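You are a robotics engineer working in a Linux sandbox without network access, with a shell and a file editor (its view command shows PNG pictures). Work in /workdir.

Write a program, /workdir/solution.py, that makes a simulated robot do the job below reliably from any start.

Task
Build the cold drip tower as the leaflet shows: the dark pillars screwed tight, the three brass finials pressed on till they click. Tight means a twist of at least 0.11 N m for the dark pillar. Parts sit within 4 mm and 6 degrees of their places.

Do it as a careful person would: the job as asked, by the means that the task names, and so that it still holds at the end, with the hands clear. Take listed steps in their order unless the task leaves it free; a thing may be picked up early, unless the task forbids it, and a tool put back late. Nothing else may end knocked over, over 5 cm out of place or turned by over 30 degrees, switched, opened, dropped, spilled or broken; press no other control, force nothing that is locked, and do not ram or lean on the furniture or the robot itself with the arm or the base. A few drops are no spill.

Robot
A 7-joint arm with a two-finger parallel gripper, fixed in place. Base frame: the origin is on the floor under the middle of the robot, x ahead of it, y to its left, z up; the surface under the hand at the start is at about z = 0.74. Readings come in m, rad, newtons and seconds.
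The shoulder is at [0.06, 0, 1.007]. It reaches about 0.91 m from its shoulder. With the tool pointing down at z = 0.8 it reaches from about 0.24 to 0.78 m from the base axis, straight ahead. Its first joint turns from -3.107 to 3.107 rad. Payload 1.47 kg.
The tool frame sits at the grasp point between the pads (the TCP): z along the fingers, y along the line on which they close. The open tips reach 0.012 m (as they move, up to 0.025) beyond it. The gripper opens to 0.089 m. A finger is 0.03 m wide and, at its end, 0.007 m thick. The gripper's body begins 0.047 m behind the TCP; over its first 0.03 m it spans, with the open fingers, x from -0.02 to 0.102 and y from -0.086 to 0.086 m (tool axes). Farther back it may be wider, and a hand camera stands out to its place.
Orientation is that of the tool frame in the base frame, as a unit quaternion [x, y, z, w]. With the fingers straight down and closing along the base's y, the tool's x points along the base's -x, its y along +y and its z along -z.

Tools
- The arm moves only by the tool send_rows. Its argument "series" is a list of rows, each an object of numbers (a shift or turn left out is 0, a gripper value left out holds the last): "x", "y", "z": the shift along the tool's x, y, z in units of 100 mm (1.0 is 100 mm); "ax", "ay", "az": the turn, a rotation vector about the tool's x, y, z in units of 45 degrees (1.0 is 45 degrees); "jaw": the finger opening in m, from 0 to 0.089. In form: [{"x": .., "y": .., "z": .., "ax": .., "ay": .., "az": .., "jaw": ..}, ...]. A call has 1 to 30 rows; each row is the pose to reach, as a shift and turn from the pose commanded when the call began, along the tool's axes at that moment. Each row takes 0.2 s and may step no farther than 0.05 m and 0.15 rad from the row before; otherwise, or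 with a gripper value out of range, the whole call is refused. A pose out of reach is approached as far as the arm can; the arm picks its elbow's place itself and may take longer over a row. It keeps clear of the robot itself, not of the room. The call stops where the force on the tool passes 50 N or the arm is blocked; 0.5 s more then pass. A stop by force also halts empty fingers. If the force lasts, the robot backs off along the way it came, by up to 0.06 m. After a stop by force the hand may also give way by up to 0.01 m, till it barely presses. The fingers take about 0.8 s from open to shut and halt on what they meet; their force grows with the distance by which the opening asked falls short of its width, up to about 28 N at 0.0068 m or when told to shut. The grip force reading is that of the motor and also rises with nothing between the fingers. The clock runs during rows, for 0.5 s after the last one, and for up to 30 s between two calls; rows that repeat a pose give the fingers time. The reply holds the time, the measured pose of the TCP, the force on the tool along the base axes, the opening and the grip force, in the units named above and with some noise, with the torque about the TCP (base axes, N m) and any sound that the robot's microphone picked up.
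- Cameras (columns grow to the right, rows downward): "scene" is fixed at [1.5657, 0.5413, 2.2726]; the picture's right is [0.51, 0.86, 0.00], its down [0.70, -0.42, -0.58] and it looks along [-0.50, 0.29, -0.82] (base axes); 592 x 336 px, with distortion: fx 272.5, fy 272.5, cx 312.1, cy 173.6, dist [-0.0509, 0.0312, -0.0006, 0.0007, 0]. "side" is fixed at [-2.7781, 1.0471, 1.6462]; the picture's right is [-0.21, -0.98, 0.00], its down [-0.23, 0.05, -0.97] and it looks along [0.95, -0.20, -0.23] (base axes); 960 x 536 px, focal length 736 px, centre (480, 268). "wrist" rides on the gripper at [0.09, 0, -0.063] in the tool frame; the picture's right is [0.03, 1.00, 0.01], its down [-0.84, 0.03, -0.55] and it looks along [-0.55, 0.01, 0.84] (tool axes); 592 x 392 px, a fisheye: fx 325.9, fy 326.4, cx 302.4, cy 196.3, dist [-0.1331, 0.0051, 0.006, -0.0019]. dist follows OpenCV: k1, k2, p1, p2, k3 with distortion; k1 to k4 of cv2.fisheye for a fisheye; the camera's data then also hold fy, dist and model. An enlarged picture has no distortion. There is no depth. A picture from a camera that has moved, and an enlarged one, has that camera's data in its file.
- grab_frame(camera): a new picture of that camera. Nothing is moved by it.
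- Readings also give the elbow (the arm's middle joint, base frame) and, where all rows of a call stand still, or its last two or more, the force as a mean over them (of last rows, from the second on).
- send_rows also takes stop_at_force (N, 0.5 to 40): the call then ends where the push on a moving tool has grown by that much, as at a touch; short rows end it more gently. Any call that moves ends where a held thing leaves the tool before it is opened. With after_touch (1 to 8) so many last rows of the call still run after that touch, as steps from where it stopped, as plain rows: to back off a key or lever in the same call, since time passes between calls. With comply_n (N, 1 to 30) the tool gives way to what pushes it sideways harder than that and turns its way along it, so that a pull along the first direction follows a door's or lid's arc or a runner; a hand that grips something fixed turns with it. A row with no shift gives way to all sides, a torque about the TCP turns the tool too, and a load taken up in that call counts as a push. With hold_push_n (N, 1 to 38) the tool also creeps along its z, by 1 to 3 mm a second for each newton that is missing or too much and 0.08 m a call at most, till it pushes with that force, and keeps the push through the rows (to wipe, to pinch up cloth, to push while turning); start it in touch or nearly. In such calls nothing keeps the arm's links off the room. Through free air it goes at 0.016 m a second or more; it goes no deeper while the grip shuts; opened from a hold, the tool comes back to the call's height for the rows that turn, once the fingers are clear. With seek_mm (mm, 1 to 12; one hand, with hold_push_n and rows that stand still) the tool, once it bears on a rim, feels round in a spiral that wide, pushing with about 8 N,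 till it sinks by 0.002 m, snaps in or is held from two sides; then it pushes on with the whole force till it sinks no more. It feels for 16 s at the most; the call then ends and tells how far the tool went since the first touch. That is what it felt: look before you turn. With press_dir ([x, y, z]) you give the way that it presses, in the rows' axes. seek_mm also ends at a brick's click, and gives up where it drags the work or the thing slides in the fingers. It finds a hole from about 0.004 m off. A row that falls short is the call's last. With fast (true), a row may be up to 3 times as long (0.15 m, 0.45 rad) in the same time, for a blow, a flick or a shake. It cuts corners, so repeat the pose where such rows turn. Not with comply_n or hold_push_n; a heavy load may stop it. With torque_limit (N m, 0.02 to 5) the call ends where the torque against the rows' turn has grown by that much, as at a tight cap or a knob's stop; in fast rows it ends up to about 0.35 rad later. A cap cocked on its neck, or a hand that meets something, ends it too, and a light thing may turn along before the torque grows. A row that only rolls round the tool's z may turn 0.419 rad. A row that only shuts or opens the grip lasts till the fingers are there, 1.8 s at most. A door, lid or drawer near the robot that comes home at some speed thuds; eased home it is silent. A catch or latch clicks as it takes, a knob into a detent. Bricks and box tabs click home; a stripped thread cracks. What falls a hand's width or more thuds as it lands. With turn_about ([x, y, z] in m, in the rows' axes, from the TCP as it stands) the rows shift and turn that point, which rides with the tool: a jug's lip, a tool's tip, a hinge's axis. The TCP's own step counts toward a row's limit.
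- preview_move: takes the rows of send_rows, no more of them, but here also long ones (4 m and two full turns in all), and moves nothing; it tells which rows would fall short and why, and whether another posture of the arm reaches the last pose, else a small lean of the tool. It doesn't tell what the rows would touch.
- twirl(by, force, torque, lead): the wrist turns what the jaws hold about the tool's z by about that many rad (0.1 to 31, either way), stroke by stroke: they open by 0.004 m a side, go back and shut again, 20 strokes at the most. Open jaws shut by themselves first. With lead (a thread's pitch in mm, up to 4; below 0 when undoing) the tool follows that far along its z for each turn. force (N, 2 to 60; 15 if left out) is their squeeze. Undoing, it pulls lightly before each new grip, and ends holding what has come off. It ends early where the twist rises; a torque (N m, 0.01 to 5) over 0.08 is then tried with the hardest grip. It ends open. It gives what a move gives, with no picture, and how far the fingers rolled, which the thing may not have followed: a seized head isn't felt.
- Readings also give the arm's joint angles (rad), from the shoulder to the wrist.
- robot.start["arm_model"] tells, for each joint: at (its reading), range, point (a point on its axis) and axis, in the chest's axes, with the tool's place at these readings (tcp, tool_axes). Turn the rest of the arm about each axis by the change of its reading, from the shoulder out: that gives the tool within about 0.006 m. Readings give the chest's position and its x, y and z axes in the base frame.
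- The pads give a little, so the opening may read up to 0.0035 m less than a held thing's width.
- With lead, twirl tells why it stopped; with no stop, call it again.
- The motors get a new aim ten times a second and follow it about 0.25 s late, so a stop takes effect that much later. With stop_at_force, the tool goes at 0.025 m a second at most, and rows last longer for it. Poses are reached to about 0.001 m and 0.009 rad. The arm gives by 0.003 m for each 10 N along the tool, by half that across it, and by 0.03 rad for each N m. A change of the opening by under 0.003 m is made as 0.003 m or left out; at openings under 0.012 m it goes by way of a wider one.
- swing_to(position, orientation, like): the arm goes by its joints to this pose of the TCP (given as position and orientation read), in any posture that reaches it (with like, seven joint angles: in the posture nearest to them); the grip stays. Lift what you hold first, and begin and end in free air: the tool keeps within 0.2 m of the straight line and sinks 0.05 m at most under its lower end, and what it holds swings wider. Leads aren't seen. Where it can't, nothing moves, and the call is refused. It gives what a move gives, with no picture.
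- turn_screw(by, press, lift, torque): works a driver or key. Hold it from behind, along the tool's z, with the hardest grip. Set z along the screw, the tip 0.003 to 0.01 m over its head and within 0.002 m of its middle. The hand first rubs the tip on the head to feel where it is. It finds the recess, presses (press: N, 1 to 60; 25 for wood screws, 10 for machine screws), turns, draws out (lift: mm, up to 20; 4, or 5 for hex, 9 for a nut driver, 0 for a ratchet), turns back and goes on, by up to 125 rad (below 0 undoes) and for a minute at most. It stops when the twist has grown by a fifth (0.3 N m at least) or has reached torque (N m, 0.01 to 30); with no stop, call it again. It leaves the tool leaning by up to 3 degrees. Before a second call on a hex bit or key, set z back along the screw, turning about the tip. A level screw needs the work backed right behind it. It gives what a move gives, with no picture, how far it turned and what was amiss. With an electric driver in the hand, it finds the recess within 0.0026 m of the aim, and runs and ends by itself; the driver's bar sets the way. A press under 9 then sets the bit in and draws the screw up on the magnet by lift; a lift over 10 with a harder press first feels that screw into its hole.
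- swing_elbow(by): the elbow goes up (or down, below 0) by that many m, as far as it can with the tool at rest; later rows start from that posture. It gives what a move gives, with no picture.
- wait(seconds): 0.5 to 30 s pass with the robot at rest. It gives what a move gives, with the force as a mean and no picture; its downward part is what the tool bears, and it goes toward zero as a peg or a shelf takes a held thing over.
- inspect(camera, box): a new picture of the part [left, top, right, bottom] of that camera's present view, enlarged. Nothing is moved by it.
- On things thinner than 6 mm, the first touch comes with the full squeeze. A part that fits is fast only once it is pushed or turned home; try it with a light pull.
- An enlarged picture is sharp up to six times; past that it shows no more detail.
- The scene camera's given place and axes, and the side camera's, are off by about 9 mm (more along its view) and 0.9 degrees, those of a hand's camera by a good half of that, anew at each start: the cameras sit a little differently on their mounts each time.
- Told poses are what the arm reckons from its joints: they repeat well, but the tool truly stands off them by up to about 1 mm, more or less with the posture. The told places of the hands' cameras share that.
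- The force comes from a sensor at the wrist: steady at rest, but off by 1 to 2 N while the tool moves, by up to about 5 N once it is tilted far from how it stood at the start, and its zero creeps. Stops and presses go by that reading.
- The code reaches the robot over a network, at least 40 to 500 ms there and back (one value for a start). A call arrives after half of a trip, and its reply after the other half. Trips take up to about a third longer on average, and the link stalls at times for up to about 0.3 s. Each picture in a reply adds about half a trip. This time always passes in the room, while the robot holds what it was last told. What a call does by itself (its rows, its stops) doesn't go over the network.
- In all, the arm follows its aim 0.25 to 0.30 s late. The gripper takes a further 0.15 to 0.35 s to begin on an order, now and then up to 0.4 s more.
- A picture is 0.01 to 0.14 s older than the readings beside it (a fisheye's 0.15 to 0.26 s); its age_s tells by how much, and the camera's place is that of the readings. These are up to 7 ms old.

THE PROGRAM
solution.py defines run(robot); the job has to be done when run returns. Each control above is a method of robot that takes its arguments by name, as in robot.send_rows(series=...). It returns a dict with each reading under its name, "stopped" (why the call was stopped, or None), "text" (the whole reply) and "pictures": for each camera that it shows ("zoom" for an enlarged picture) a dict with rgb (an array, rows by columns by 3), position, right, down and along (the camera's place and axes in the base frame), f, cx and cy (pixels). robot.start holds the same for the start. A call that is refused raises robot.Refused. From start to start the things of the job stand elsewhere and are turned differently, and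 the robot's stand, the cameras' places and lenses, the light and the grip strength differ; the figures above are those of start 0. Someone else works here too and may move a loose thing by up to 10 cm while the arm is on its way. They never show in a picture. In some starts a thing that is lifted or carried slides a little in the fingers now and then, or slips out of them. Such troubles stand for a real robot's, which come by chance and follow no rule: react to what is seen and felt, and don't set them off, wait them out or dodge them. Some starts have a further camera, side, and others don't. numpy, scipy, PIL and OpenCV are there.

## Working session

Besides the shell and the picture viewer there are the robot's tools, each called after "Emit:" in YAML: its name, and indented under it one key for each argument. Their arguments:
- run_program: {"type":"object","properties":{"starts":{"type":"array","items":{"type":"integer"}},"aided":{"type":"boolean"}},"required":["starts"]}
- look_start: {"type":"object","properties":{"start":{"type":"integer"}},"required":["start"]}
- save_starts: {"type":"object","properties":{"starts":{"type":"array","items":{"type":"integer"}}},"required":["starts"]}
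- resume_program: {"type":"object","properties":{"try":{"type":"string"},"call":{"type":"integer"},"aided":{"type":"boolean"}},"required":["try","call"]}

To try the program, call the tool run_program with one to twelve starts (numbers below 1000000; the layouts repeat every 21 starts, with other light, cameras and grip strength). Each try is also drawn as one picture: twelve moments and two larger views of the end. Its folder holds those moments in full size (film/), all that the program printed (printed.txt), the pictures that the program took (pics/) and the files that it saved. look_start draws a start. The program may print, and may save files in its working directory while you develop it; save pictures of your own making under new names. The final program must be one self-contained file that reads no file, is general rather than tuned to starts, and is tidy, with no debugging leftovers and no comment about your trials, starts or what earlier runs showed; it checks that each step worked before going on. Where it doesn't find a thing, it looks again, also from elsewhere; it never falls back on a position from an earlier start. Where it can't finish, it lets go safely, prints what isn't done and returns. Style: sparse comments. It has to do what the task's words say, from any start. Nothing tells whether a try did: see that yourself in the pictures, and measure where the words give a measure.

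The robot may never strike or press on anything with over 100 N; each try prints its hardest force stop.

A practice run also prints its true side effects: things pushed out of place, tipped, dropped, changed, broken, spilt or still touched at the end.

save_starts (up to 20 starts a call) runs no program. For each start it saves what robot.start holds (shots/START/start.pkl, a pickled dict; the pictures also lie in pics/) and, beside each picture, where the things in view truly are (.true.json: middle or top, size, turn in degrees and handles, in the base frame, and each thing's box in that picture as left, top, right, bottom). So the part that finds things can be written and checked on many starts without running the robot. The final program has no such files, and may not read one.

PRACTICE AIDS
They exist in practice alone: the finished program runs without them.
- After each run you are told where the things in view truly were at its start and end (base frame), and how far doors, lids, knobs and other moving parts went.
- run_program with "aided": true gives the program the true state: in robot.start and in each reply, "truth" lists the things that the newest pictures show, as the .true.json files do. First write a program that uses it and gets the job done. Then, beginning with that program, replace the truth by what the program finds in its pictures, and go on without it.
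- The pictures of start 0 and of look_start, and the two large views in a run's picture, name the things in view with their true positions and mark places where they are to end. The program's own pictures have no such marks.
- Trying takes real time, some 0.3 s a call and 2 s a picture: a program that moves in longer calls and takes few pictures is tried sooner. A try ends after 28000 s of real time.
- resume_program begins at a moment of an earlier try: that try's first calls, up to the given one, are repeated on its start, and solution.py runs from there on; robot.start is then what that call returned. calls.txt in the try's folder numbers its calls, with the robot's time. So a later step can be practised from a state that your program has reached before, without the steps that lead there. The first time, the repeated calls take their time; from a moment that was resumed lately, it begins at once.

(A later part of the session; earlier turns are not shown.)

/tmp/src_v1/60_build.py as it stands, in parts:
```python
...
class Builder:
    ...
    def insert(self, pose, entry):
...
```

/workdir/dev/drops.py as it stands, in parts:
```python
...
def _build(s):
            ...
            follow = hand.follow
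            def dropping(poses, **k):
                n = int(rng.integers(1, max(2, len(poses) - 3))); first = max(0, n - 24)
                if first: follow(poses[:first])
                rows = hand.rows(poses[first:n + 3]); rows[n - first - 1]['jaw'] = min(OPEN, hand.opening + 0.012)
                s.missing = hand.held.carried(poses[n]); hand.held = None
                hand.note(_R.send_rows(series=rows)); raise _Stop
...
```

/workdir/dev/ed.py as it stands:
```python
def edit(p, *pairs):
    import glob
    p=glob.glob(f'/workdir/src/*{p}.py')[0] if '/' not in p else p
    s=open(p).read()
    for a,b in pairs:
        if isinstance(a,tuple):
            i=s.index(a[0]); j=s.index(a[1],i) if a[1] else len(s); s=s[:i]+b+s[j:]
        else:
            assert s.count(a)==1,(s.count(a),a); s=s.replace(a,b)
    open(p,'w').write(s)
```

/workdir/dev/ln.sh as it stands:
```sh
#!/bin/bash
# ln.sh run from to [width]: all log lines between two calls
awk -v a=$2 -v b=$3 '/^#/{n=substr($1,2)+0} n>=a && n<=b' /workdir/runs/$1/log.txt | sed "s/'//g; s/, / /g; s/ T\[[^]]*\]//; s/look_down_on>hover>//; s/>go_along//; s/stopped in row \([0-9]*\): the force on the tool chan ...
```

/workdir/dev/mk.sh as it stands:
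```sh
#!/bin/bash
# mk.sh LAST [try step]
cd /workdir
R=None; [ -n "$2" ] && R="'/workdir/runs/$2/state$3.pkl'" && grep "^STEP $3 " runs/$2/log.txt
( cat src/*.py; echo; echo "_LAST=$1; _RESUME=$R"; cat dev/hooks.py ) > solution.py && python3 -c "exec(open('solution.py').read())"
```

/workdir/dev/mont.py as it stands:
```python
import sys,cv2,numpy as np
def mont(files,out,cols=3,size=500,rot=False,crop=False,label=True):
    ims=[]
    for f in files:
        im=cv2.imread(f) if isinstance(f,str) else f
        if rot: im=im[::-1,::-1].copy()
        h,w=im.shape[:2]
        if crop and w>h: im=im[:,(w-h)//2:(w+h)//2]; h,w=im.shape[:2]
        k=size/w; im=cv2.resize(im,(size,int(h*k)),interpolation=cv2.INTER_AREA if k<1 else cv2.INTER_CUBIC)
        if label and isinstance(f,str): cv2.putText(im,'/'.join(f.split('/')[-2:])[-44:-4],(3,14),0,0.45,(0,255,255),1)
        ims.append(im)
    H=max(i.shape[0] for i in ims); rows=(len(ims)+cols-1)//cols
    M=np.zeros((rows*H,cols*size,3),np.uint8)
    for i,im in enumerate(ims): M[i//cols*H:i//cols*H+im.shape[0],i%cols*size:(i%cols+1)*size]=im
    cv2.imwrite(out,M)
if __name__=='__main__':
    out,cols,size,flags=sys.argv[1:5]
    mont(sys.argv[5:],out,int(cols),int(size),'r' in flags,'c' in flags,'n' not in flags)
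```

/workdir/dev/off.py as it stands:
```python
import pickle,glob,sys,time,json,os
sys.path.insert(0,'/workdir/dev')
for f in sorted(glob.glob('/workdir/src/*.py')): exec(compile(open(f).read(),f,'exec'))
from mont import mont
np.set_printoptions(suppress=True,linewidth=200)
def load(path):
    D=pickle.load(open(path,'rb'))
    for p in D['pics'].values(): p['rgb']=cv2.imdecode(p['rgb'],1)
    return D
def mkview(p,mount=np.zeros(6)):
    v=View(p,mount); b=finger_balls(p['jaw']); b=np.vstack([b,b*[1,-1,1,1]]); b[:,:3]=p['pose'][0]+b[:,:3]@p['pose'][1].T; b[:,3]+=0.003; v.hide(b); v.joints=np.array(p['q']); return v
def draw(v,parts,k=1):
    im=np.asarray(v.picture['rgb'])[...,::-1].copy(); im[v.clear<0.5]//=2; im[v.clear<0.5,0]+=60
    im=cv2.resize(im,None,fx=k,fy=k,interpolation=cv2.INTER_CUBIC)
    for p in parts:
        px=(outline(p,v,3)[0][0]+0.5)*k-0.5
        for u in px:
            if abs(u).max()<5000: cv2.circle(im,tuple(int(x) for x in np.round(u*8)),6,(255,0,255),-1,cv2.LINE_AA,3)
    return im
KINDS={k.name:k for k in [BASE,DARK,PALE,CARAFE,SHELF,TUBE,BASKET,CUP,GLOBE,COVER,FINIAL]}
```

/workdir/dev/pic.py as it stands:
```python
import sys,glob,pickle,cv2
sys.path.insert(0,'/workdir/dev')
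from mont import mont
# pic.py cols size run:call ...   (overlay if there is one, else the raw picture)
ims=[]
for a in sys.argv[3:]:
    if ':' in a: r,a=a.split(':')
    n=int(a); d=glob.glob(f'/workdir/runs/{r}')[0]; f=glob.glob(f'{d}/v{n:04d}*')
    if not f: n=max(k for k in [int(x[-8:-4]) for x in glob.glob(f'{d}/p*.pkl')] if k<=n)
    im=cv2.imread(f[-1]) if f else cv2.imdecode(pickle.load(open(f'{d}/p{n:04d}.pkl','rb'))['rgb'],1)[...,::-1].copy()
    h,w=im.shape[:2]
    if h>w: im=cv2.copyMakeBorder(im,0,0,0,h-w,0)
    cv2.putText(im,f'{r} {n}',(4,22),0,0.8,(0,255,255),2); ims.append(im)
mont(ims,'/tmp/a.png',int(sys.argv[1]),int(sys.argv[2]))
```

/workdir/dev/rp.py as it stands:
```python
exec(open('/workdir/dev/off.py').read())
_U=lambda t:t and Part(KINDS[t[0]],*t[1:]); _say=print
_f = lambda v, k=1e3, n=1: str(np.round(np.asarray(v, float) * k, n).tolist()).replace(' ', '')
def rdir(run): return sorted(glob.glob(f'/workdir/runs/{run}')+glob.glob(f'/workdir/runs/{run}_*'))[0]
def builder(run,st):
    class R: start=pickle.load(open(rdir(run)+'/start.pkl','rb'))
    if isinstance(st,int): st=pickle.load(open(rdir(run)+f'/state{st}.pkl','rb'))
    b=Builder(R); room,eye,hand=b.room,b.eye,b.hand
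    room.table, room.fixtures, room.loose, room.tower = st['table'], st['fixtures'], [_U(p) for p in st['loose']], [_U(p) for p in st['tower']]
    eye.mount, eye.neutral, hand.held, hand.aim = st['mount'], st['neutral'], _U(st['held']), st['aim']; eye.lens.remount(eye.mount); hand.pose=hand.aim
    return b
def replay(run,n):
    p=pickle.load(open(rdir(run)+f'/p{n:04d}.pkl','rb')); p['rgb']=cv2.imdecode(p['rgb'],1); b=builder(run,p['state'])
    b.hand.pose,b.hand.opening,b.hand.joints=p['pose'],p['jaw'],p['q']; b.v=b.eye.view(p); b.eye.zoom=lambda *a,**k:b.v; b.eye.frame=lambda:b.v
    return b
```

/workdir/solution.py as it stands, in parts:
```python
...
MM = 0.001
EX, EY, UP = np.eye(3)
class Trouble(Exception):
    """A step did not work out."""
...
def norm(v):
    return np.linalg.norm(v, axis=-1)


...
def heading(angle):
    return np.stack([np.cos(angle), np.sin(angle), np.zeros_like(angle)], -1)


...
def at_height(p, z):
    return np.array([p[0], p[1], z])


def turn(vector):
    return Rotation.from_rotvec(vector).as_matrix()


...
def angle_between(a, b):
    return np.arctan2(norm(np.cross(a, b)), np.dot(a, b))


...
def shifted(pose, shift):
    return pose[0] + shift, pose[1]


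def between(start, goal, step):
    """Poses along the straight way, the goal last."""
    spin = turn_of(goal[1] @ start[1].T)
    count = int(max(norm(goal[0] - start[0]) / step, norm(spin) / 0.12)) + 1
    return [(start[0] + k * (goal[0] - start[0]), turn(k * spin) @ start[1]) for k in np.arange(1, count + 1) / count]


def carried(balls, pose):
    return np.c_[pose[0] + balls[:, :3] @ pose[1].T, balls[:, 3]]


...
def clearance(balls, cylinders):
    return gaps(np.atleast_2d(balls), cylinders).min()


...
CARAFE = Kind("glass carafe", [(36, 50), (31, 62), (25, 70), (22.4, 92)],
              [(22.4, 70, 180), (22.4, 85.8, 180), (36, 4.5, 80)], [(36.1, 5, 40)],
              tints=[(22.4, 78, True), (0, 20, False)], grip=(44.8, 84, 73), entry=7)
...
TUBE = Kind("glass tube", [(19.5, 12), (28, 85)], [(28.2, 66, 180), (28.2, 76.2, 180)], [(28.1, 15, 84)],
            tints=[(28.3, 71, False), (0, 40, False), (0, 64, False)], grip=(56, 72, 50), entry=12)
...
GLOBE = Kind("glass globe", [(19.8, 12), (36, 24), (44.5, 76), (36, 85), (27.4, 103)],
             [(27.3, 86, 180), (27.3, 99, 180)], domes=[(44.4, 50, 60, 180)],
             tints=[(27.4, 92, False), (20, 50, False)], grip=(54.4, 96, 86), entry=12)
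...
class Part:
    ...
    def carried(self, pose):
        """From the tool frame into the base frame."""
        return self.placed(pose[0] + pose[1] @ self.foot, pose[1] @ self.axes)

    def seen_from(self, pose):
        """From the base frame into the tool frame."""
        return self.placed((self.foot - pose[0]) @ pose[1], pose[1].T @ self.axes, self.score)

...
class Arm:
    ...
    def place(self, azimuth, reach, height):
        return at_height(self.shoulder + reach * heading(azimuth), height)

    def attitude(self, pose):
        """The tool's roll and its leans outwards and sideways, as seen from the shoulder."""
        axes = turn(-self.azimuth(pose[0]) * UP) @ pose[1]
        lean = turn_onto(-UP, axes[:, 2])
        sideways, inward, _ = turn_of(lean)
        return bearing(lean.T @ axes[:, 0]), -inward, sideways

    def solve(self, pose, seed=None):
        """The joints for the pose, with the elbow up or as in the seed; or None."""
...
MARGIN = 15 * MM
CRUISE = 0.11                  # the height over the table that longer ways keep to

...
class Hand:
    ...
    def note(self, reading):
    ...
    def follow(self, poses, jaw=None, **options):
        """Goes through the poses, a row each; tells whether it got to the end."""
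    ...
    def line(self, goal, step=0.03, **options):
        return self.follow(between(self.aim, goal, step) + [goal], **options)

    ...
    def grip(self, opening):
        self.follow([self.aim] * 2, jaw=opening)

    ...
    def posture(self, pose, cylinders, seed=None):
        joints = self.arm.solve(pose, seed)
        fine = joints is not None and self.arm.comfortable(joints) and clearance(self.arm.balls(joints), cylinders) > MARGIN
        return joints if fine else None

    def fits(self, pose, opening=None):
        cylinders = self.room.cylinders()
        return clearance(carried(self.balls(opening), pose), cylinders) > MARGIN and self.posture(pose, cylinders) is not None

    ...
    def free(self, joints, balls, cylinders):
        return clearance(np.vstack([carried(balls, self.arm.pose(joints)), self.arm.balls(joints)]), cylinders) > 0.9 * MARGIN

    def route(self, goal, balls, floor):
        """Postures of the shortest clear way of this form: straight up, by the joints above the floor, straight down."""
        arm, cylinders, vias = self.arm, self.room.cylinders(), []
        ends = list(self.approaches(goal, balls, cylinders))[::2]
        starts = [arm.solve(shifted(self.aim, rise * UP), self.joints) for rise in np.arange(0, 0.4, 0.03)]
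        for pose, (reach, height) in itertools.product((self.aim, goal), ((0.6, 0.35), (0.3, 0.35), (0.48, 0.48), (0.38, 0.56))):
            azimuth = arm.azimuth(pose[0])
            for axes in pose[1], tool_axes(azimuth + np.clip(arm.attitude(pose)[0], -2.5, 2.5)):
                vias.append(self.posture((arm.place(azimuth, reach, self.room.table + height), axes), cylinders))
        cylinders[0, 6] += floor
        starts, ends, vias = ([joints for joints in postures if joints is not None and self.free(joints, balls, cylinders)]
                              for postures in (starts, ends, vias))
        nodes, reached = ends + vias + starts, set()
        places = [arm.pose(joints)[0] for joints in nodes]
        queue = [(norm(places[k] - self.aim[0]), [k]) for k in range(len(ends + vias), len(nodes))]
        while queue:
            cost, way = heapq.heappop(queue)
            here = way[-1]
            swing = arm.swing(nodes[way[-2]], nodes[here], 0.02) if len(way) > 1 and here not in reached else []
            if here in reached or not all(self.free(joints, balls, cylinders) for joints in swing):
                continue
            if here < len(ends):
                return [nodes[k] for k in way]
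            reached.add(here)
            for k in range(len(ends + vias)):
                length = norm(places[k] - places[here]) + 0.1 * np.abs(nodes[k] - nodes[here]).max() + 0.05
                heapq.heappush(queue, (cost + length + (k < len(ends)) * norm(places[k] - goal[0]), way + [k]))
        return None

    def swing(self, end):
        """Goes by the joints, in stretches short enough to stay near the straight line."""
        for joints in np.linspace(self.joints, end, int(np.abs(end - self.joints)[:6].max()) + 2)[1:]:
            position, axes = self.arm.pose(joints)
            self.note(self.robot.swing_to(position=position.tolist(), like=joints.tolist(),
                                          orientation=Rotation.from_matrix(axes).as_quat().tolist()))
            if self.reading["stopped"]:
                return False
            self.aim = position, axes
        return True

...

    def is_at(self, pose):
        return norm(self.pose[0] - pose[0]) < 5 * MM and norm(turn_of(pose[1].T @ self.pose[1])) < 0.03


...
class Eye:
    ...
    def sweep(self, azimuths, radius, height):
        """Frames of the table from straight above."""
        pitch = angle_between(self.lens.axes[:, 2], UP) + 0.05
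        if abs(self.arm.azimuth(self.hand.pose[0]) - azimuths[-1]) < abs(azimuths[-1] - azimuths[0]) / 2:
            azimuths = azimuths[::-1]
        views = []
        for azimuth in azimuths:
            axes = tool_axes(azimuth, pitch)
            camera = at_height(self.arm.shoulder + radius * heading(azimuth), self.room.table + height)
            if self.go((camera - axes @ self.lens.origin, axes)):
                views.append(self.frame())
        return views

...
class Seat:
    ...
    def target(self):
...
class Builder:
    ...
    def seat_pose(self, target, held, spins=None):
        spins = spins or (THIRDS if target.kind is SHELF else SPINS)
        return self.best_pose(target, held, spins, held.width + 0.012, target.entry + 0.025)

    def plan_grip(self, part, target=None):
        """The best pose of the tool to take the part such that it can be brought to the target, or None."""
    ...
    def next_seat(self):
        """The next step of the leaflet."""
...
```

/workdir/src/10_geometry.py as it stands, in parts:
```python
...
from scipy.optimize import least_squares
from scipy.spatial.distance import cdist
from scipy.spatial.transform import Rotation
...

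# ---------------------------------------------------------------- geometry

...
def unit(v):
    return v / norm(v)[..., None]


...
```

```bash
cd /workdir && python3 - <<'E'
import sys; sys.path.insert(0,'dev')
from ed import edit
edit('hand',
(('    def swing(self, end)','    def is_at'),'''    def lowest(self, pose, balls, cylinders):
        """The height down to which the hand is in free air over this place."""
        height = self.room.table + 0.7
        while (gap := clearance(carried(balls, (at_height(pose[0], height), pose[1])), cylinders)) > MARGIN:
            height -= max(gap - MARGIN, 5 * MM)
        return height + 5 * MM

    def low_way(self, goal, step):
        """Poses that take the held part towards the goal close over the table, where a fall does least harm."""
        arm, cylinders, balls, ways = self.arm, self.room.cylinders(), self.balls(), []
        start, end = (np.array([arm.azimuth(pose[0]), arm.reach(pose[0]), arm.attitude(pose)[0]]) for pose in (self.aim, goal))
        shares = np.linspace(0, 1, int(max(norm((goal[0] - self.aim[0])[:2]), 0.2 * abs(end - start)[2]) / step) + 3)
        for bulge in (0, -0.04, 0.04, 0.08, 0.12):
            polar = np.outer(shares, end - start) + np.outer(np.sin(np.pi * shares), [0, bulge, 0])
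            poses = [(arm.place(start[0] + azimuth, start[1] + reach, 0), turn((azimuth + roll) * UP) @ self.aim[1])
                     for azimuth, reach, roll in polar]
            heights = ndimage.maximum_filter1d([self.lowest(pose, balls, cylinders) + SLIDE for pose in poses], 3)
            heights = ndimage.grey_closing(np.r_[max(heights[0], self.aim[0][2]), heights[1:]], 5)
            last = np.flatnonzero(heights < heights[len(heights) // 3:].min() + 0.03)[-1]
            cost = np.mean(heights - self.aim[0][2] + 0.05) * (1 + 2 * abs(bulge - 0.01))
            ways.append((cost, [shifted(pose, height * UP) for pose, height in zip(poses, heights[:last + 1])]))
        for _, poses in sorted(ways, key=lambda way: way[0]):
            if all(self.posture(pose, cylinders) is not None for pose in poses):
                return [row for start, end in zip([self.aim] + poses, poses) for row in between(start, end, 1.4 * step)]
        return []

    def swing(self, end):
        """Goes by the joints, in stretches short enough to stay near the straight line."""
        stages = np.linspace(self.joints, end, int(np.abs(end - self.joints)[:6].max()) + 2)
        for before, joints in zip(stages, stages[1:]):
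            position, axes = self.arm.pose(joints)
            try:
                self.note(self.robot.swing_to(position=position.tolist(), like=joints.tolist(),
                                              orientation=Rotation.from_matrix(axes).as_quat().tolist()))
            except self.robot.Refused:
                self.follow([self.arm.pose(posture) for posture in self.arm.swing(before, joints, 0.025)])
            if self.reading["stopped"]:
                return False
            self.aim = position, axes
        return True

    def travel(self, goal, opening=None):
        """Goes to the goal through free air, gently with a part; the fingers take their opening once they are clear."""
        arm, balls, step = self.arm, self.balls(opening), 0.025 if self.held else 0.04
        distance = norm((goal[0] - self.aim[0])[:2])
        if self.held and distance > 0.15 and (low := self.low_way(goal, step)):
            self.follow(low + low[-1:])
            distance = 0
        way = distance > 0.05 and self.route(goal, balls, CRUISE) or self.route(goal, balls, 0)
        if not way:
            raise Trouble("there is no clear way for the hand")
        up, down = between(self.aim, arm.pose(way[0]), step), between(arm.pose(way[-1]), goal, step)
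        if self.held:
            legs = [[arm.pose(joints) for joints in arm.swing(start, end, step)] for start, end in zip(way, way[1:])]
            arrived = self.follow([pose for leg in [up, *legs, down] for pose in leg + leg[-1:]])
        else:
            arrived = self.is_at(up[-1]) or self.follow(up)
            if opening is not None and abs(self.opening - opening) > 3 * MM:
                self.grip(opening)
            arrived = arrived and all(map(self.swing, way[1:])) and (self.is_at(goal) or self.follow(down))
        if not arrived or not self.is_at(goal):
            raise Trouble(f"the hand was held up: {self.reading['stopped'] or 'the arm falls short'}")

'''),
('CRUISE = 0.11 ','SLIDE = 25 * MM                # room under a carried part, should it slide in the fingers\nCRUISE = 0.11 '),
('''        return clearance(np.vstack([carried(balls, self.arm.pose(joints)), self.arm.balls(joints)]), cylinders) > 0.9 * MARGIN
''','''        pose = self.arm.pose(joints)
        return clearance(np.vstack([carried(balls, pose), self.arm.balls(joints)]), cylinders) > 0.9 * MARGIN
'''))
edit('eye',
(('        pitch = angle_between','        if abs(self.arm.azimuth(self.hand'),'''        pitch = angle_between(self.lens.axes[:, 2], UP) + 0.05 + np.arctan2(min(radius - 0.52, 0), height)
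'''),
('camera = at_height(self.arm.shoulder + radius * heading(azimuth), self.room.table + height)','camera = self.arm.place(azimuth, max(radius, 0.52), self.room.table + height)'),
('Frames of the table from straight above.','Frames of the table at this distance from the shoulder, taken from above.'))
E
dev/mk.sh 20 && cat dev/drops.py >> solution.py; cat > /tmp/t.py <<'E'
exec(open('/workdir/dev/rp.py').read())
for run in ('021_start15','021_start9'):
  for k in range(1,14):
    try: b=builder(run,k)
    except FileNotFoundError: break
    h=b.hand; seat=b.next_seat(); t=seat.target(); part=next(p for p in b.room.loose if p.kind is t.kind)
    pose=b.plan_grip(part,t); h.held=part.seen_from(pose); b.room.loose.remove(part); h.opening=part.width; h.aim=h.pose=shifted(pose,0.03*UP); h.joints=h.arm.solve(h.aim)
    goal=shifted(b.seat_pose(t,h.held)[1],(t.entry+0.04)*UP)
    while not h.fits(goal): goal=shifted(goal,0.01*UP)
    t0=time.time(); low=h.low_way(goal,0.025); t1=time.time()
    if low: h.aim=low[-1]; h.joints=h.arm.solve(h.aim)
    way=h.route(goal,h.balls(),0)
    H=lambda p:int((h.held.carried(p).foot[2]-b.room.table)*100)
    print(t.kind.name,' '.join(str(H(p)) for p in low),'|',[(H(h.arm.pose(q)),int(100*norm((h.arm.pose(q)[0]-goal[0])[:2]))) for q in way],round(t1-t0,1),round(time.time()-t1,1))
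E
python3 /tmp/t.py
```

```text
dark pillar 6 6 6 6 6 6 6 7 7 7 | [(7, 0), (7, 0)] 0.0 0.0
dark pillar 6 9 9 9 9 8 7 7 7 7 7 7 7 7 7 7 7 7 7 7 | [(7, 0), (7, 0)] 0.1 0.0
dark pillar 6 6 6 6 6 6 6 6 7 7 7 7 7 | [(7, 0), (7, 0)] 0.0 0.0
glass carafe 5 7 7 7 7 7 | [(16, 12), (19, 0)] 0.1 0.1
round shelf 4 4 4 4 4 6 7 | [(16, 18), (21, 0)] 0.1 0.1
glass tube 4 4 4 4 4 4 4 4 5 5 5 | [(14, 17), (19, 0)] 0.1 0.1
coffee basket 4 4 4 4 4 4 4 4 4 | [(19, 19), (27, 0)] 0.1 0.1
pale pillar 6 6 6 6 6 4 4 4 4 4 4 4 | [(4, 10), (21, 0)] 0.0 0.0
pale pillar 8 11 14 17 20 20 20 20 17 14 10 7 7 7 7 7 | [(31, 21), (33, 0)] 0.1 0.2
pale pillar 6 6 6 6 6 6 6 6 6 6 | [(12, 14), (21, 0)] 0.0 0.1
round shelf 7 10 13 16 19 19 19 19 19 19 20 20 | [(32, 17), (36, 0)] 0.1 0.1
brass finial  | [(9, 55), (39, 0)] 0.1 0.2
brass finial  | [(3, 45), (35, 0)] 0.1 0.2
dark pillar 6 9 9 7 7 7 7 7 7 7 | [(7, 0), (6, 0)] 0.0 0.0
dark pillar 6 8 8 7 7 7 7 7 7 7 7 7 | [(7, 0), (6, 0)] 0.0 0.0
dark pillar 6 8 8 6 6 6 6 6 6 6 6 | [(6, 0), (6, 0)] 0.0 0.0
glass carafe 4 4 4 4 4 4 4 5 5 5 5 5 6 6 6 6 6 6 6 6 6 | [(15, 13), (15, 0)] 0.1 0.1
round shelf 4 4 4 5 6 6 6 6 6 6 6 6 | [(15, 15), (18, 0)] 0.1 0.0
glass tube 4 4 4 5 5 5 | [(14, 14), (17, 0)] 0.0 0.0
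coffee basket 4 4 4 4 4 4 4 5 | [(14, 17), (24, 0)] 0.1 0.1
pale pillar  | [(4, 29), (23, 24), (22, 0)] 0.1 0.1
pale pillar 5 5 5 5 5 5 | [(14, 21), (22, 0)] 0.0 0.1
pale pillar 5 5 5 5 5 6 7 | [(7, 9), (18, 0)] 0.0 0.1
```

```bash
cd /workdir && python3 - <<'E'
import sys; sys.path.insert(0,'dev')
from ed import edit
edit('hand',
('''        for bulge in (0, -0.04, 0.04, 0.08, 0.12):
            polar = np.outer(shares, end - start) +''','''        for bulge, rolling in itertools.product((0, -0.04, 0.04, 0.08, 0.12), (1, 0)):
            polar = np.outer(shares, (end - start) * [1, 1, rolling]) +'''),
('(1 + 2 * abs(bulge - 0.01))','(1.3 - 0.3 * rolling + 2 * abs(bulge - 0.01))'))
E
cat >> /tmp/t.py <<'E'
    if not low: print(h.joints.round(2), np.round(h.arm.attitude(h.aim),2), h.posture(h.aim,b.room.cylinders()), h.posture(shifted(h.aim,0.03*UP),b.room.cylinders()), h.lowest(h.aim,h.balls(),b.room.cylinders())-h.aim[0][2])
E
python3 /tmp/t.py | grep -A1 "finial\|pale"
```

```text
pale pillar 6 6 6 6 6 4 4 4 4 4 4 4 | [(4, 10), (21, 0)] 0.1 0.1
pale pillar 8 11 14 17 20 20 20 20 17 14 10 7 7 7 7 7 | [(31, 21), (33, 0)] 0.2 0.2
pale pillar 6 6 6 6 6 6 6 6 6 6 | [(12, 14), (21, 0)] 0.1 0.1
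round shelf 7 10 13 16 19 19 19 19 19 19 20 20 | [(32, 17), (36, 0)] 0.1 0.1
brass finial  | [(9, 55), (39, 0)] 0.2 0.2
[ 0.99  0.85  0.    1.28  0.    1.02 -1.32] [ 1.32 -0.   -0.  ] [ 0.99052934  0.8473311   0.          1.27794438  0.00003756  1.01618788 -1.32401414] [ 0.99052823  0.80825809  0.          1.25680275  0.00003358  1.07642639 -1.32401228] -0.015160001083840191
brass finial  | [(3, 45), (35, 0)] 0.2 0.1
[ 0.78  1.08  0.    0.86  0.    1.2  -1.53] [ 1.53 -0.    0.  ] [ 0.78457755  1.08282739  0.          0.85564819  0.00002598  1.20296877 -1.52972623] [ 0.78457592  1.05583352  0.          0.81849608  0.00002378  1.26709585 -1.52972508] -0.015160183908279001
--
pale pillar  | [(4, 29), (23, 24), (22, 0)] 0.1 0.1
[-0.58  0.92  0.    0.87  0.    1.36  0.3 ] [-0.3 -0.   0. ] [-0.57710741  0.91660365  0.          0.86819859  0.0001893   1.3569621   0.29560949] [-0.57711214  0.93015774  0.          0.75885038  0.00018859  1.45266761  0.29561842] -0.009305215930120347
pale pillar 5 5 5 5 5 5 | [(14, 21), (22, 0)] 0.1 0.1
pale pillar 5 5 5 5 5 6 7 | [(7, 9), (18, 0)] 0.1 0.1
```

```bash
cd /workdir && python3 - <<'E'
import sys; sys.path.insert(0,'dev')
from ed import edit
edit('geometry',('from scipy.spatial.distance','from scipy.sparse.csgraph import dijkstra\nfrom scipy.spatial.distance'))
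edit('hand',
(('    def lowest','    def swing(self, end)'),'''    def lowest(self, place, axes, balls, cylinders):
        """The lowest pose over this place at which the hand can carry a part."""
        pose = at_height(place, self.room.table + 0.7), axes
        while (gap := clearance(carried(balls, pose), cylinders)) > MARGIN:
            pose = shifted(pose, -max(gap - MARGIN, 5 * MM) * UP)
        return shifted(pose, (SLIDE + MARGIN - gap) * UP)

    def low_way(self, goal, roll, step=0.02):
        """The cost and poses of a way that keeps the held part close over the table, where a fall does least harm."""
        arm, cylinders, balls, (origin, axes) = self.arm, self.room.cylinders(), self.balls(), self.aim
        chord = at_height(goal[0] - origin, 0)
        count, aside = int(norm(chord) / step) + 1, step * unit(np.cross(chord, UP))
        cells = list(itertools.product(range(-3, count + 1), range(-2, 8)))
        places = origin + cells @ np.array([chord / count, aside * np.sign(aside @ (origin - arm.shoulder))])
        angles = arm.azimuth(places) - arm.azimuth(origin) + roll * np.clip(1.3 * np.array(cells)[:, 0] / count, 0, 1)
        poses = [self.lowest(place, turn(angle * UP) @ axes, balls, cylinders) for place, angle in zip(places, angles)]
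        rises = np.array([9 if self.posture(pose, cylinders) is None else max(pose[0][2] - origin[2], -0.02) for pose in poses])
        lengths = cdist(places, places)
        risks = (lengths + np.abs(rises - rises[:, None])) * (np.maximum(rises, rises[:, None]) + 0.05)
        costs, onward = dijkstra(risks * (lengths < 1.5 * step), indices=cells.index((count, 0)), return_predecessors=True)
        way = [cells.index((0, 0))]
        while onward[way[-1]] >= 0:
            way.append(onward[way[-1]])
        rises = ndimage.grey_closing(ndimage.maximum_filter1d(rises[way], 3), 5)
        rises = rises[:np.flatnonzero(rises < rises[len(way) // 3:].min() + 0.03)[-1] + 1]
        poses = [(places[k] + rise * UP, poses[k][1]) for k, rise in zip(way, rises)]
        return (costs[way[0]], poses) if all(self.posture(pose, cylinders) is not None for pose in poses) else (np.inf, [])

'''),
('''        if self.held and distance > 0.15 and (low := self.low_way(goal, step)):
            self.follow(low + low[-1:])
            distance = 0
''','''        if self.held and distance > 0.15:
            rolls = arm.attitude(goal)[0] - arm.attitude(self.aim)[0], 0
            low = min((self.low_way(goal, roll) for roll in rolls), key=lambda way: way[0])[1]
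            if low and self.follow([pose for leg in zip([self.aim] + low, low + low[-1:]) for pose in between(*leg, 0.03)]):
                distance = 0
'''))
E
sed -i '$d' /tmp/t.py; sed -i 's/low=h.low_way(goal,0.025)/low=min((h.low_way(goal,r) for r in (h.arm.attitude(goal)[0]-h.arm.attitude(h.aim)[0],0)),key=lambda w:w[0])[1]/' /tmp/t.py; python3 /tmp/t.py
```

```text
dark pillar 6 6 6 6 6 6 6 6 7 7 7 | [(7, 0), (7, 0)] 0.3 0.0
dark pillar 6 6 6 6 5 4 4 4 4 4 6 7 7 | [(7, 15), (7, 0)] 0.6 0.0
dark pillar 6 6 6 6 6 6 6 6 6 7 7 7 7 7 | [(7, 0), (7, 0)] 0.4 0.0
glass carafe 7 7 7 7 7 8 | [(14, 7), (15, 0)] 0.5 0.1
round shelf 4 4 4 5 6 12 | [(18, 17), (21, 0)] 0.5 0.1
glass tube 4 4 4 4 4 7 | [(16, 17), (19, 0)] 0.5 0.1
coffee basket 4 4 4 4 4 4 4 4 4 | [(18, 19), (27, 0)] 0.6 0.1
pale pillar 6 6 6 6 6 6 6 6 7 | [(13, 7), (21, 0)] 0.4 0.1
pale pillar 6 6 6 6 6 6 6 6 5 4 4 4 4 4 4 4 4 4 4 4 4 | [(12, 15), (21, 0)] 0.7 0.1
pale pillar 6 6 6 6 6 6 6 5 5 5 5 5 5 7 | [(16, 6), (21, 0)] 0.5 0.0
round shelf 18 18 18 19 19 | [(34, 16), (36, 0)] 0.5 0.1
brass finial 4 4 4 4 4 4 4 4 4 4 4 4 4 4 4 4 4 | [(34, 23), (39, 0)] 0.8 0.2
brass finial 4 4 4 4 4 4 4 4 4 4 4 4 4 4 4 4 4 4 4 | [(37, 10), (39, 0)] 0.8 0.3
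dark pillar 9 9 7 7 7 7 7 7 7 7 | [(7, 0), (6, 0)] 0.4 0.0
dark pillar 8 8 6 6 6 6 6 6 6 6 6 6 6 | [(6, 0), (6, 0)] 0.5 0.0
dark pillar 8 8 5 5 5 5 5 6 6 6 | [(6, 0), (6, 0)] 0.5 0.0
glass carafe 4 4 4 4 4 6 6 6 6 6 6 6 6 6 6 6 6 4 4 4 4 4 6 6 6 | [(9, 10), (15, 0)] 0.9 0.1
round shelf 4 4 4 4 4 4 4 4 4 4 6 6 | [(15, 16), (18, 0)] 0.6 0.0
glass tube 5 5 5 5 11 | [(14, 13), (17, 0)] 0.4 0.0
coffee basket 4 4 4 4 4 4 4 4 4 | [(15, 17), (24, 0)] 0.5 0.1
pale pillar 5 5 5 5 5 5 5 6 7 7 | [(16, 11), (18, 0)] 0.8 0.1
pale pillar 5 5 5 7 17 17 17 17 17 17 18 18 | [(18, 0), (18, 0)] 0.5 0.0
pale pillar 5 5 5 5 5 8 | [(11, 5), (18, 0)] 0.4 0.0
```

```bash
cd /workdir && python3 - <<'E'
import sys; sys.path.insert(0,'dev')
from ed import edit
edit('hand',('''        cylinders[0, 6] += floor
''','''        cylinders[0, 6] += floor
        cylinders[:, 2] += SLIDE if self.held else 0
'''))
edit('/workdir/dev/drops.py',('''            def dropping(poses, **k):
''','''            skip = [rng.random() < 0.55]
            def dropping(poses, **k):
                if skip.pop() if skip else False:
                    if norm((hand.held.carried(poses[-1]).foot - target.foot)[:2]) > 0.03: return follow(poses)
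                if kind in (GLOBE, TUBE, CARAFE): poses = [p for p in poses if hand.held.carried(p).foot[2] < room.table + 0.17]
                poses = poses + poses[-1:] * 2
'''))
E
dev/mk.sh 20 && cat dev/drops.py >> solution.py
```

```text
(no output)
```

Emit:
run_program:
  starts: [2,9,30]
  aided: true

```text
start 2: the program ran to its end; ended at 943 s after 497 calls; force stops 0; side effects: drip valve on the floor; drip flask broken; picture: runs/024_start2/film.png
truly, at the start (base frame, m): tower base middle [0.448, 0.057, 0.762], turned -82.0 degrees; glass carafe middle [0.455, -0.345, 0.791], turned -8.0 degrees; round shelf middle [0.354, 0.228, 0.762], turned 101.0 degrees; round shelf middle [0.564, 0.258, 0.759], turned -55.0 degrees; glass tube middle [0.461, -0.149, 0.787], turned -90.0 degrees; coffee basket middle [0.507, -0.213, 0.78], turned -122.0 degrees; pale pillar middle [0.667, -0.132, 0.842], turned 77.0 degrees; pale pillar middle [0.642, -0.176, 0.842], turned 5.0 degrees; pale pillar middle [0.684, -0.216, 0.842], turned 149.0 degrees; brass drip cup middle [0.67, -0.323, 0.794], turned -50.0 degrees; glass globe middle [0.283, 0.466, 0.797], turned -90.0 degrees; globe cover middle [0.402, 0.563, 0.761], turned 73.0 degrees; dark pillar middle [0.594, -0.131, 0.826], turned 24.0 degrees; dark pillar middle [0.607, -0.191, 0.826], turned -35.0 degrees; dark pillar middle [0.621, -0.25, 0.826], turned 94.0 degrees; brass finial middle [0.51, 0.487, 0.754], turned -35.0 degrees
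truly, at the end (base frame, m):

start 9: the program ran to its end; ended at 722 s after 449 calls; force stops 0; side effects: drip short on the floor; picture: runs/024_start9/film.png
truly, at the start (base frame, m): tower base middle [0.564, -0.13, 0.749], turned -166.0 degrees; glass carafe middle [0.276, 0.372, 0.775], turned 47.0 degrees; round shelf middle [0.349, 0.17, 0.751], turned 9.0 degrees; round shelf middle [0.56, 0.19, 0.746], turned -46.0 degrees; glass tube middle [0.356, -0.168, 0.772], turned -10.0 degrees; coffee basket middle [0.418, -0.434, 0.765], turned 13.0 degrees; pale pillar middle [0.659, -0.256, 0.821], turned -174.0 degrees; pale pillar middle [0.657, -0.311, 0.821], turned -153.0 degrees; pale pillar middle [0.642, -0.377, 0.821], turned -168.0 degrees; brass drip cup middle [0.623, -0.444, 0.778], turned -68.0 degrees; glass globe middle [0.425, -0.251, 0.78], turned 45.0 degrees; globe cover middle [0.463, 0.428, 0.748], turned -108.0 degrees; dark pillar middle [0.62, -0.256, 0.807], turned 172.0 degrees; dark pillar middle [0.612, -0.311, 0.807], turned -175.0 degrees; dark pillar middle [0.605, -0.366, 0.807], turned 177.0 degrees; brass finial middle [0.286, 0.251, 0.741], turned 69.0 degrees
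truly, at the end (base frame, m): tower base middle [0.564, -0.13, 0.749], turned -166.0 degrees; glass carafe middle [0.352, 0.268, 0.766], turned 36.0 degrees; round shelf middle [0.555, -0.013, 0.765], turned -72.0 degrees; round shelf middle [0.566, 0.139, 0.752], turned -42.0 degrees; glass tube middle [0.335, -0.153, 0.759], turned 121.0 degrees; coffee basket middle [0.553, -0.338, 0.756], turned -13.0 degrees; pale pillar middle [0.659, -0.256, 0.821], turned -174.0 degrees; pale pillar middle [0.931, -0.311, 0.742], turned -46.0 degrees; pale pillar middle [0.641, -0.377, 0.821], turned -167.0 degrees; brass drip cup middle [0.623, -0.444, 0.778], turned -67.0 degrees; glass globe middle [0.497, -0.231, 0.772], turned -79.0 degrees; globe cover middle [0.539, -0.022, 0.748], turned -132.0 degrees; dark pillar middle [1.187, -0.067, 0.002], turned 170.0 degrees; dark pillar middle [0.507, -0.314, 0.742], turned -52.0 degrees; dark pillar middle [0.957, -0.144, 0.742], turned -5.0 degrees; brass finial middle [0.286, 0.251, 0.741], turned 69.0 degrees

start 30: the program ran to its end; ended at 615 s after 365 calls; force stops 0; side effects: drip short on the floor; drip tube on the floor; picture: runs/024_start30/film.png
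truly, at the start (base frame, m): tower base middle [0.564, -0.13, 0.749], turned -166.0 degrees; glass carafe middle [0.276, 0.372, 0.775], turned 47.0 degrees; round shelf middle [0.349, 0.17, 0.751], turned 9.0 degrees; round shelf middle [0.56, 0.19, 0.746], turned -46.0 degrees; glass tube middle [0.356, -0.168, 0.772], turned -10.0 degrees; coffee basket middle [0.418, -0.434, 0.765], turned 13.0 degrees; pale pillar middle [0.659, -0.256, 0.821], turned -174.0 degrees; pale pillar middle [0.657, -0.311, 0.821], turned -153.0 degrees; pale pillar middle [0.642, -0.377, 0.821], turned -168.0 degrees; brass drip cup middle [0.623, -0.444, 0.778], turned -68.0 degrees; glass globe middle [0.425, -0.251, 0.78], turned 45.0 degrees; globe cover middle [0.463, 0.428, 0.748], turned -108.0 degrees; dark pillar middle [0.62, -0.256, 0.807], turned 172.0 degrees; dark pillar middle [0.612, -0.311, 0.807], turned -175.0 degrees; dark pillar middle [0.605, -0.366, 0.807], turned 177.0 degrees; brass finial middle [0.286, 0.251, 0.741], turned 69.0 degrees
truly, at the end (base frame, m): tower base middle [0.564, -0.13, 0.749], turned -166.0 degrees; glass carafe middle [0.476, 0.085, 0.763], turned 16.0 degrees; round shelf middle [0.563, -0.133, 0.77], turned -92.0 degrees; round shelf middle [0.559, 0.187, 0.746], turned -46.0 degrees; glass tube middle [0.331, -0.507, 0.019], turned 60.0 degrees; coffee basket middle [0.559, -0.275, 0.756], turned -15.0 degrees; pale pillar middle [0.71, -0.012, 0.742], turned 20.0 degrees; pale pillar middle [0.657, -0.311, 0.821], turned -153.0 degrees; pale pillar middle [0.642, -0.377, 0.821], turned -166.0 degrees; brass drip cup middle [0.623, -0.444, 0.778], turned -68.0 degrees; glass globe middle [0.413, -0.211, 0.773], turned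 60.0 degrees; globe cover middle [0.482, 0.318, 0.748], turned -147.0 degrees; dark pillar middle [1.328, 0.82, 0.002], turned 99.0 degrees; dark pillar middle [0.959, -0.302, 0.742], turned 133.0 degrees; dark pillar middle [0.706, -0.098, 0.742], turned 6.0 degrees; brass finial middle [0.286, 0.251, 0.741], turned 69.0 degrees
```

```bash
cd /workdir; for d in runs/024*; do echo $d; grep -v '^#\|confirm\|STEP\|cal \|stock\|thud\|TROUBLE' $d/log.txt | sed 's/\.0//g' | cut -c1-140; done
```

```text
runs/024_start2
  send_rows 70  [1,-0.4,0.2] heard: crash
DROP glass carafe [434,-327,40] -> [8229,3860,-60703] went 8848 tilt 39
DROP glass tube [449,38,76] -> [446,84,62] went 46 tilt 79
DROP coffee basket [448,57,263] -> [574,-367,26] went 443 tilt 86
DROP glass globe [398,182,110] -> [469,187,43] went 71 tilt 90
DROP globe cover [429,486,40] -> [411,494,17] went 20 tilt 0
DROP brass drip cup [448,57,320] -> [347,-114,23] went 199 tilt 76
DROP brass finial [543,112,320] -> [510,487,10] went 376 tilt 86
DROP brass finial [555,127,142] GONE
DROP dark pillar [543,-6,66] -> [594,-131,82] went 135 tilt 0
DROP round shelf [480,51,175] -> [353,228,18] went 218 tilt 0
DROP brass finial [551,156,66] GONE
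DROP pale pillar [644,-103,60] -> [667,-132,98] went 37 tilt 0
DROP dark pillar [528,29,69] -> [608,-191,82] went 235 tilt 0
DROP round shelf [558,242,150] -> [565,259,15] went 19 tilt 7
DROP pale pillar [541,58,69] -> [642,-176,98] went 255 tilt 0
DROP dark pillar [533,10,69] -> [621,-250,82] went 275 tilt 0
END 497
runs/024_start30
DROP glass carafe [507,-31,66] -> [476,85,32] went 120 tilt 105
DROP glass tube [527,-138,73] -> [331,-507,-712] went 418 tilt 90
DROP coffee basket [547,-167,73] -> [559,-275,25] went 109 tilt 86
DROP glass globe [480,-204,66] -> [413,-211,42] went 67 tilt 57
DROP globe cover [503,315,45] -> [482,318,17] went 21 tilt 0
  skipped no brass drip cup can be taken where one seemed to be
  skipped no brass finial can be taken where one seemed to be
DROP brass finial [547,170,69] -> [286,251,10] went 273 tilt 86
DROP dark pillar [616,-200,70] -> [1331,800,-729] went 1229 tilt 90
DROP round shelf [551,-118,73] -> [563,-133,39] went 19 tilt 0
  skipped no brass finial can be taken where one seemed to be
DROP pale pillar [615,-108,83] -> [669,-27,11] went 97 tilt 90
DROP dark pillar [610,-126,83] -> [1328,820,-729] went 1188 tilt 90
  skipped a finger met something on the way to the round shelf
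  skipped there is no clear way for the hand
DROP dark pillar [608,-148,83] -> [1328,820,-729] went 1206 tilt 90
END 365
runs/024_start9
DROP glass carafe [296,336,40] -> [335,277,34] went 71 tilt 82
DROP glass tube [450,-151,66] -> [335,-153,23] went 115 tilt 90
DROP coffee basket [523,-221,66] -> [471,-306,21] went 99 tilt 86
DROP glass globe [549,-143,72] -> [497,-231,36] went 102 tilt 96
DROP globe cover [549,-54,72] -> [543,-30,22] went 25 tilt 50
DROP brass drip cup [622,-444,142] -> [623,-444,42] went 1 tilt 0
  skipped no brass finial can be taken where one seemed to be
DROP brass finial [606,-48,73] -> [286,251,5] went 438 tilt 86
DROP dark pillar [581,-284,74] -> [507,-314,6] went 80 tilt 90
DROP round shelf [530,-53,155] -> [557,-12,29] went 49 tilt 12
DROP brass finial [636,-23,275] GONE
  skipped there is no clear way for the hand
DROP dark pillar [616,-219,65] -> [1173,-65,-734] went 578 tilt 90
DROP round shelf [561,133,88] -> [566,138,16] went 7 tilt 9
DROP pale pillar [619,-145,68] -> [931,-311,6] went 354 tilt 90
DROP dark pillar [606,-168,70] -> [1187,-67,-734] went 590 tilt 90
END 449
```

```bash
cd /workdir && dev/ln.sh 024_start2 60 71 150 | grep '^#' | cut -c1-140; for r in 024_start9 024_start30; do echo $r; grep stock runs/$r/log.txt | sed "s/'//g; s/\.0//g; s/, / /g"; grep -B3 "skipped" runs/$r/log.txt | grep -v skipped | sed "s/'//g; s/, / /g; s/ T\[[^]]*\]//" | cut -c1-150; done
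```

```text
#60 134s pick>grasp>hover>travel>grip 2  p[454.5,-344.3,908.1] F[0.6,0.2,0.1] w62.1 q[-0.7,0.2,-0.1,1.9,0.0,1.0,-0.0] 
#61 135s pick>grasp>hover>travel>swing swing_to  p[455.1,-345.3,908.1] F[1.2,0.3,0.5] w62.1 q[-0.7,0.2,-0.1,1.9,0.0,1.0,-0.0] 
#62 138s pick>grasp>settle 10 {5} p[455.3,-345.8,865.9] F[0.9,0.0,0.3] w62.1 q[-0.7,0.3,-0.1,2.0,0.0,0.9,-0.0] 
#63 140s pick>grasp>settle 2  p[454.2,-345.6,867.0] F[1.1,-0.1,0.4] w62.1 q[-0.7,0.3,-0.1,2.0,0.0,0.9,-0.0] 
#64 141s pick>grasp>settle 2  p[455.3,-345.9,866.0] F[1.1,-0.2,0.1] w62.1 q[-0.7,0.3,-0.1,2.0,0.0,0.9,-0.0] 
#65 142s pick>grasp>settle 2  p[455.2,-345.9,866.0] F[0.9,-0.3,0.1] w62.1 q[-0.7,0.3,-0.1,2.0,0.0,0.9,-0.0] 
#66 145s pick>grasp>feel 8 {4} p[454.2,-346.3,841.7] F[0.5,-0.1,0.3] w62.1 q[-0.7,0.3,-0.0,2.0,0.0,0.8,-0.0] 
#67 147s pick>grasp>grip 2  p[454.4,-346.3,842.0] F[0.7,-0.2,0.4] w44.7 q[-0.7,0.3,-0.0,2.0,0.0,0.8,-0.0] 
#68 150s pick>feel 8 {8} p[454.5,-346.1,871.9] F[0.9,-0.1,-1.3] w44.7 q[-0.7,0.3,-0.0,2.0,0.0,0.9,-0.0] 
#69 152s bring>hover>travel 4  p[433.2,-288.4,882.5] F[0.9,0.3,0.3] w56.1 q[-0.7,0.1,0.0,2.2,-0.0,0.9,-0.0] 
#70 154s sweep>go>travel 1  p[433.6,-288.2,912.1] F[1.0,-0.4,0.2] w56.1 q[-0.7,0.1,0.0,2.1,-0.0,0.9,-0.0] heard: crash
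#71 156s sweep>go>travel>grip 2  p[433.7,-288.4,912.1] F[0.8,-0.3,0.2] w88.8 q[-0.7,0.1,0.0,2.1,-0.0,0.9,-0.0] 
024_start9
  stock [(shelf 0.8 [348,168]) (shelf 0.75 [558,189]) (basket 0.76 [416,-434]) (cover 0.69 [461,427]) (globe 0.71 [423,-251]) (carafe 0.62 [275,371]) (cup 0.58 [622,-443]) (tube 0.58 [353,-169]) (dark 0.59 [612,-311]) (dark 0.57 [618,-256]) (dark 0.56 [604,-366]) (pale 0.52 [640,-377]) (pale 0.51 [656,-310]) (pale 0.34 [658,-255]) (finial 0.65 [286,250]) (finial 0.63 [538,343]) (finial 0.61 [464,272])]
#225 371s go>travel>swing swing_to  p[587.4,-426.8,960.1] F[0.4,0.6,0.5] w88.7 q[-0.7,0.5,-0.0,1.5,0.0,0.9,-0.0] 
STEP 6 brass finial after call 226 cpu 65
  TROUBLE 226 no brass finial can be taken where one seemed to be
--
#352 573s pick>grasp>grip 2  p[641.0,-377.1,873.1] F[0.4,-0.0,0.6] w19.6 q[-0.6,0.9,-0.0,0.9,0.0,1.3,-0.2] 
#353 575s pick>feel 7 {stop_at_force: 8} p[640.9,-376.8,902.6] F[0.7,-0.4,-0.5] w19.6 q[-0.6,0.9,-0.0,0.8,0.0,1.4,-0.2] 
  TROUBLE 353 there is no clear way for the hand
024_start30
  stock [(shelf 0.79 [348,170]) (shelf 0.79 [559,190]) (basket 0.56 [419,-434]) (cover 0.76 [462,427]) (globe 0.68 [425,-250]) (carafe 0.45 [275,372]) (cup 0.39 [722,139]) (tube 0.54 [356,-168]) (dark 0.66 [620,-256]) (dark 0.6 [613,-311]) (dark 0.57 [606,-366]) (pale 0.48 [659,-256]) (pale 0.47 [641,-377]) (pale 0.43 [657,-310]) (finial 0.77 [285,251]) (finial 0.75 [539,345]) (finial 0.75 [463,273])]
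#185 320s go>travel>swing swing_to  p[490.4,300.6,939.4] F[0.0,-0.1,0.0] w88.8 q[0.6,0.2,0.1,1.9,-0.0,1.1,-1.7] 
STEP 4 brass drip cup after call 186 cpu 61
  TROUBLE 186 no brass drip cup can be taken where one seemed to be
--
#190 327s pick>locate>look_down_on>hover>travel 2  p[287.8,258.1,811.0] F[0.1,0.1,0.4] w88.8 q[0.8,-0.1,0.0,2.7,0.0,0.6,-0.4] 
  confirm 191 finial (0.96 [285.1,250.5,739.6] moved [8.0,20.7,-0.0] axis [-0.351,-0.934,0.071])
  TROUBLE 191 no brass finial can be taken where one seemed to be
--
#274 460s go>travel>swing swing_to  p[554.1,-150.7,960.9] F[-0.1,-0.1,0.6] w88.8 q[-0.4,0.2,0.1,1.9,-0.0,1.1,-1.7] 
STEP 6 brass finial after call 275 cpu 67
  TROUBLE 275 no brass finial can be taken where one seemed to be
--
#328 552s pick>grasp>settle 22 {stop_at_force: 5} p[569.5,148.8,777.9] F[0.4,-0.5,0.4] w80.0 q[0.3,0.5,-0.0,2.0,-0.2,0.7,0.2] 
#329 554s pick>grasp>feel 5 {stop_at_force: 4} p[569.6,148.3,774.4] F[0.4,0.0,0.7] w80.0 q[0.3,0.5,-0.0,2.0,-0.2,0.7,0.2] stopped in row 4: the force 
  TROUBLE 329 a finger met something on the way to the round shelf
--
#341 575s pick>grasp>grip 2  p[642.7,-376.0,868.8] F[0.3,-0.4,0.6] w19.5 q[-0.6,0.9,-0.0,0.9,0.0,1.3,-0.2] 
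#342 578s pick>feel 8 {stop_at_force: 8} p[642.6,-376.2,899.0] F[0.8,-0.3,-0.3] w19.5 q[-0.6,0.9,-0.0,0.9,0.0,1.4,-0.2] 
  TROUBLE 342 there is no clear way for the hand
```

View /workdir/runs/024_start9/film.png

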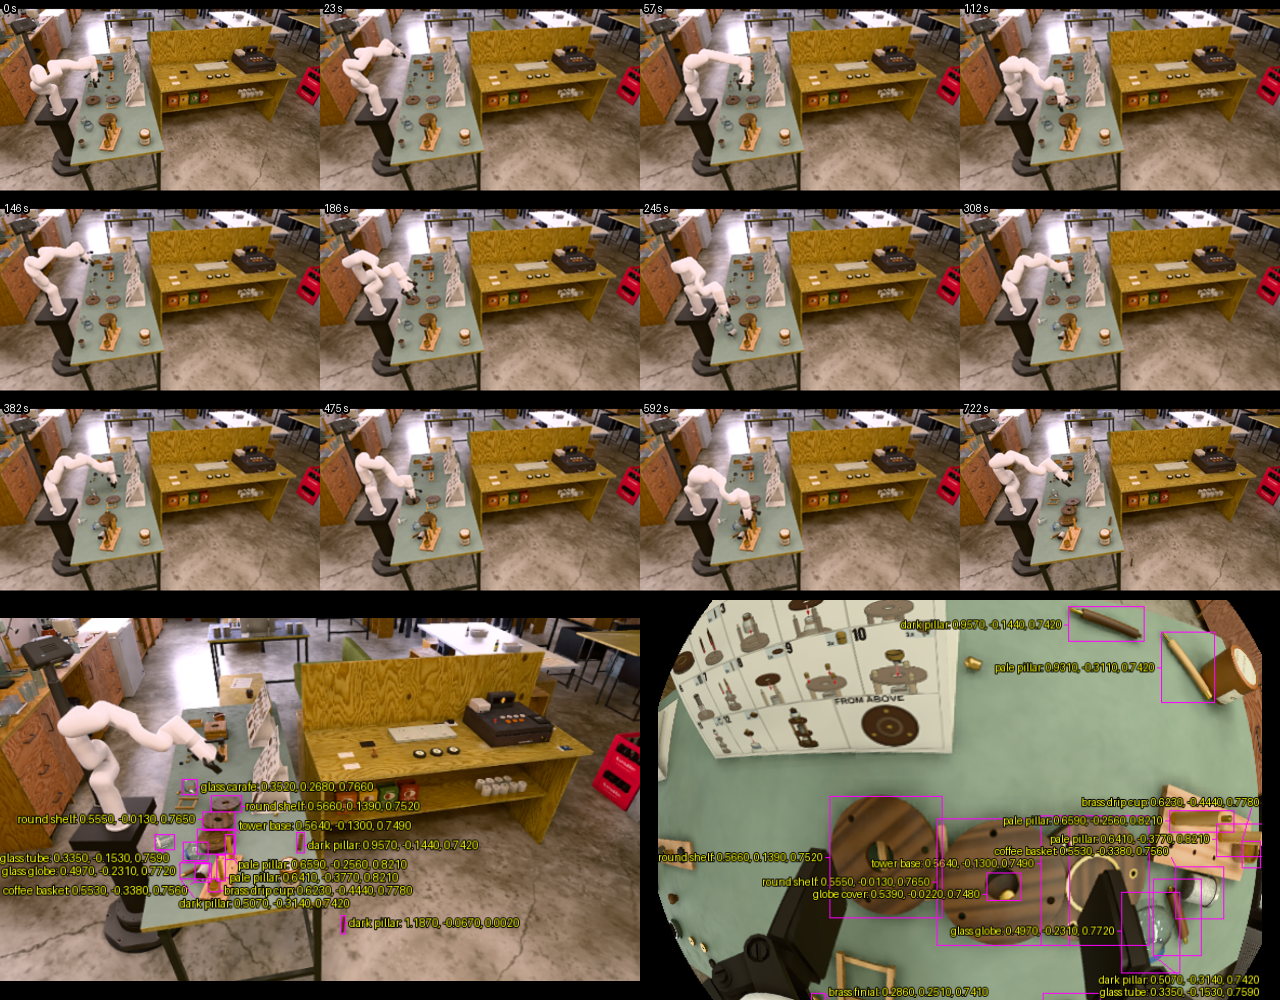

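```bash
cd /workdir && python3 - <<'E'
import pickle,subprocess
a=[]
for r,ks in (('024_start2',(0,1,2,4)),('024_start9',(0,1,3,4)),('024_start30',(0,1,2,6))):
    C=pickle.load(open(f'/workdir/runs/{r}/cases.pkl','rb'))
    a+=[f'{r}:{C[k]["close"][1]-2}' for k in ks]
subprocess.run(['python3','dev/pic.py','4','450']+a)
E
```

```text
(no output)
```

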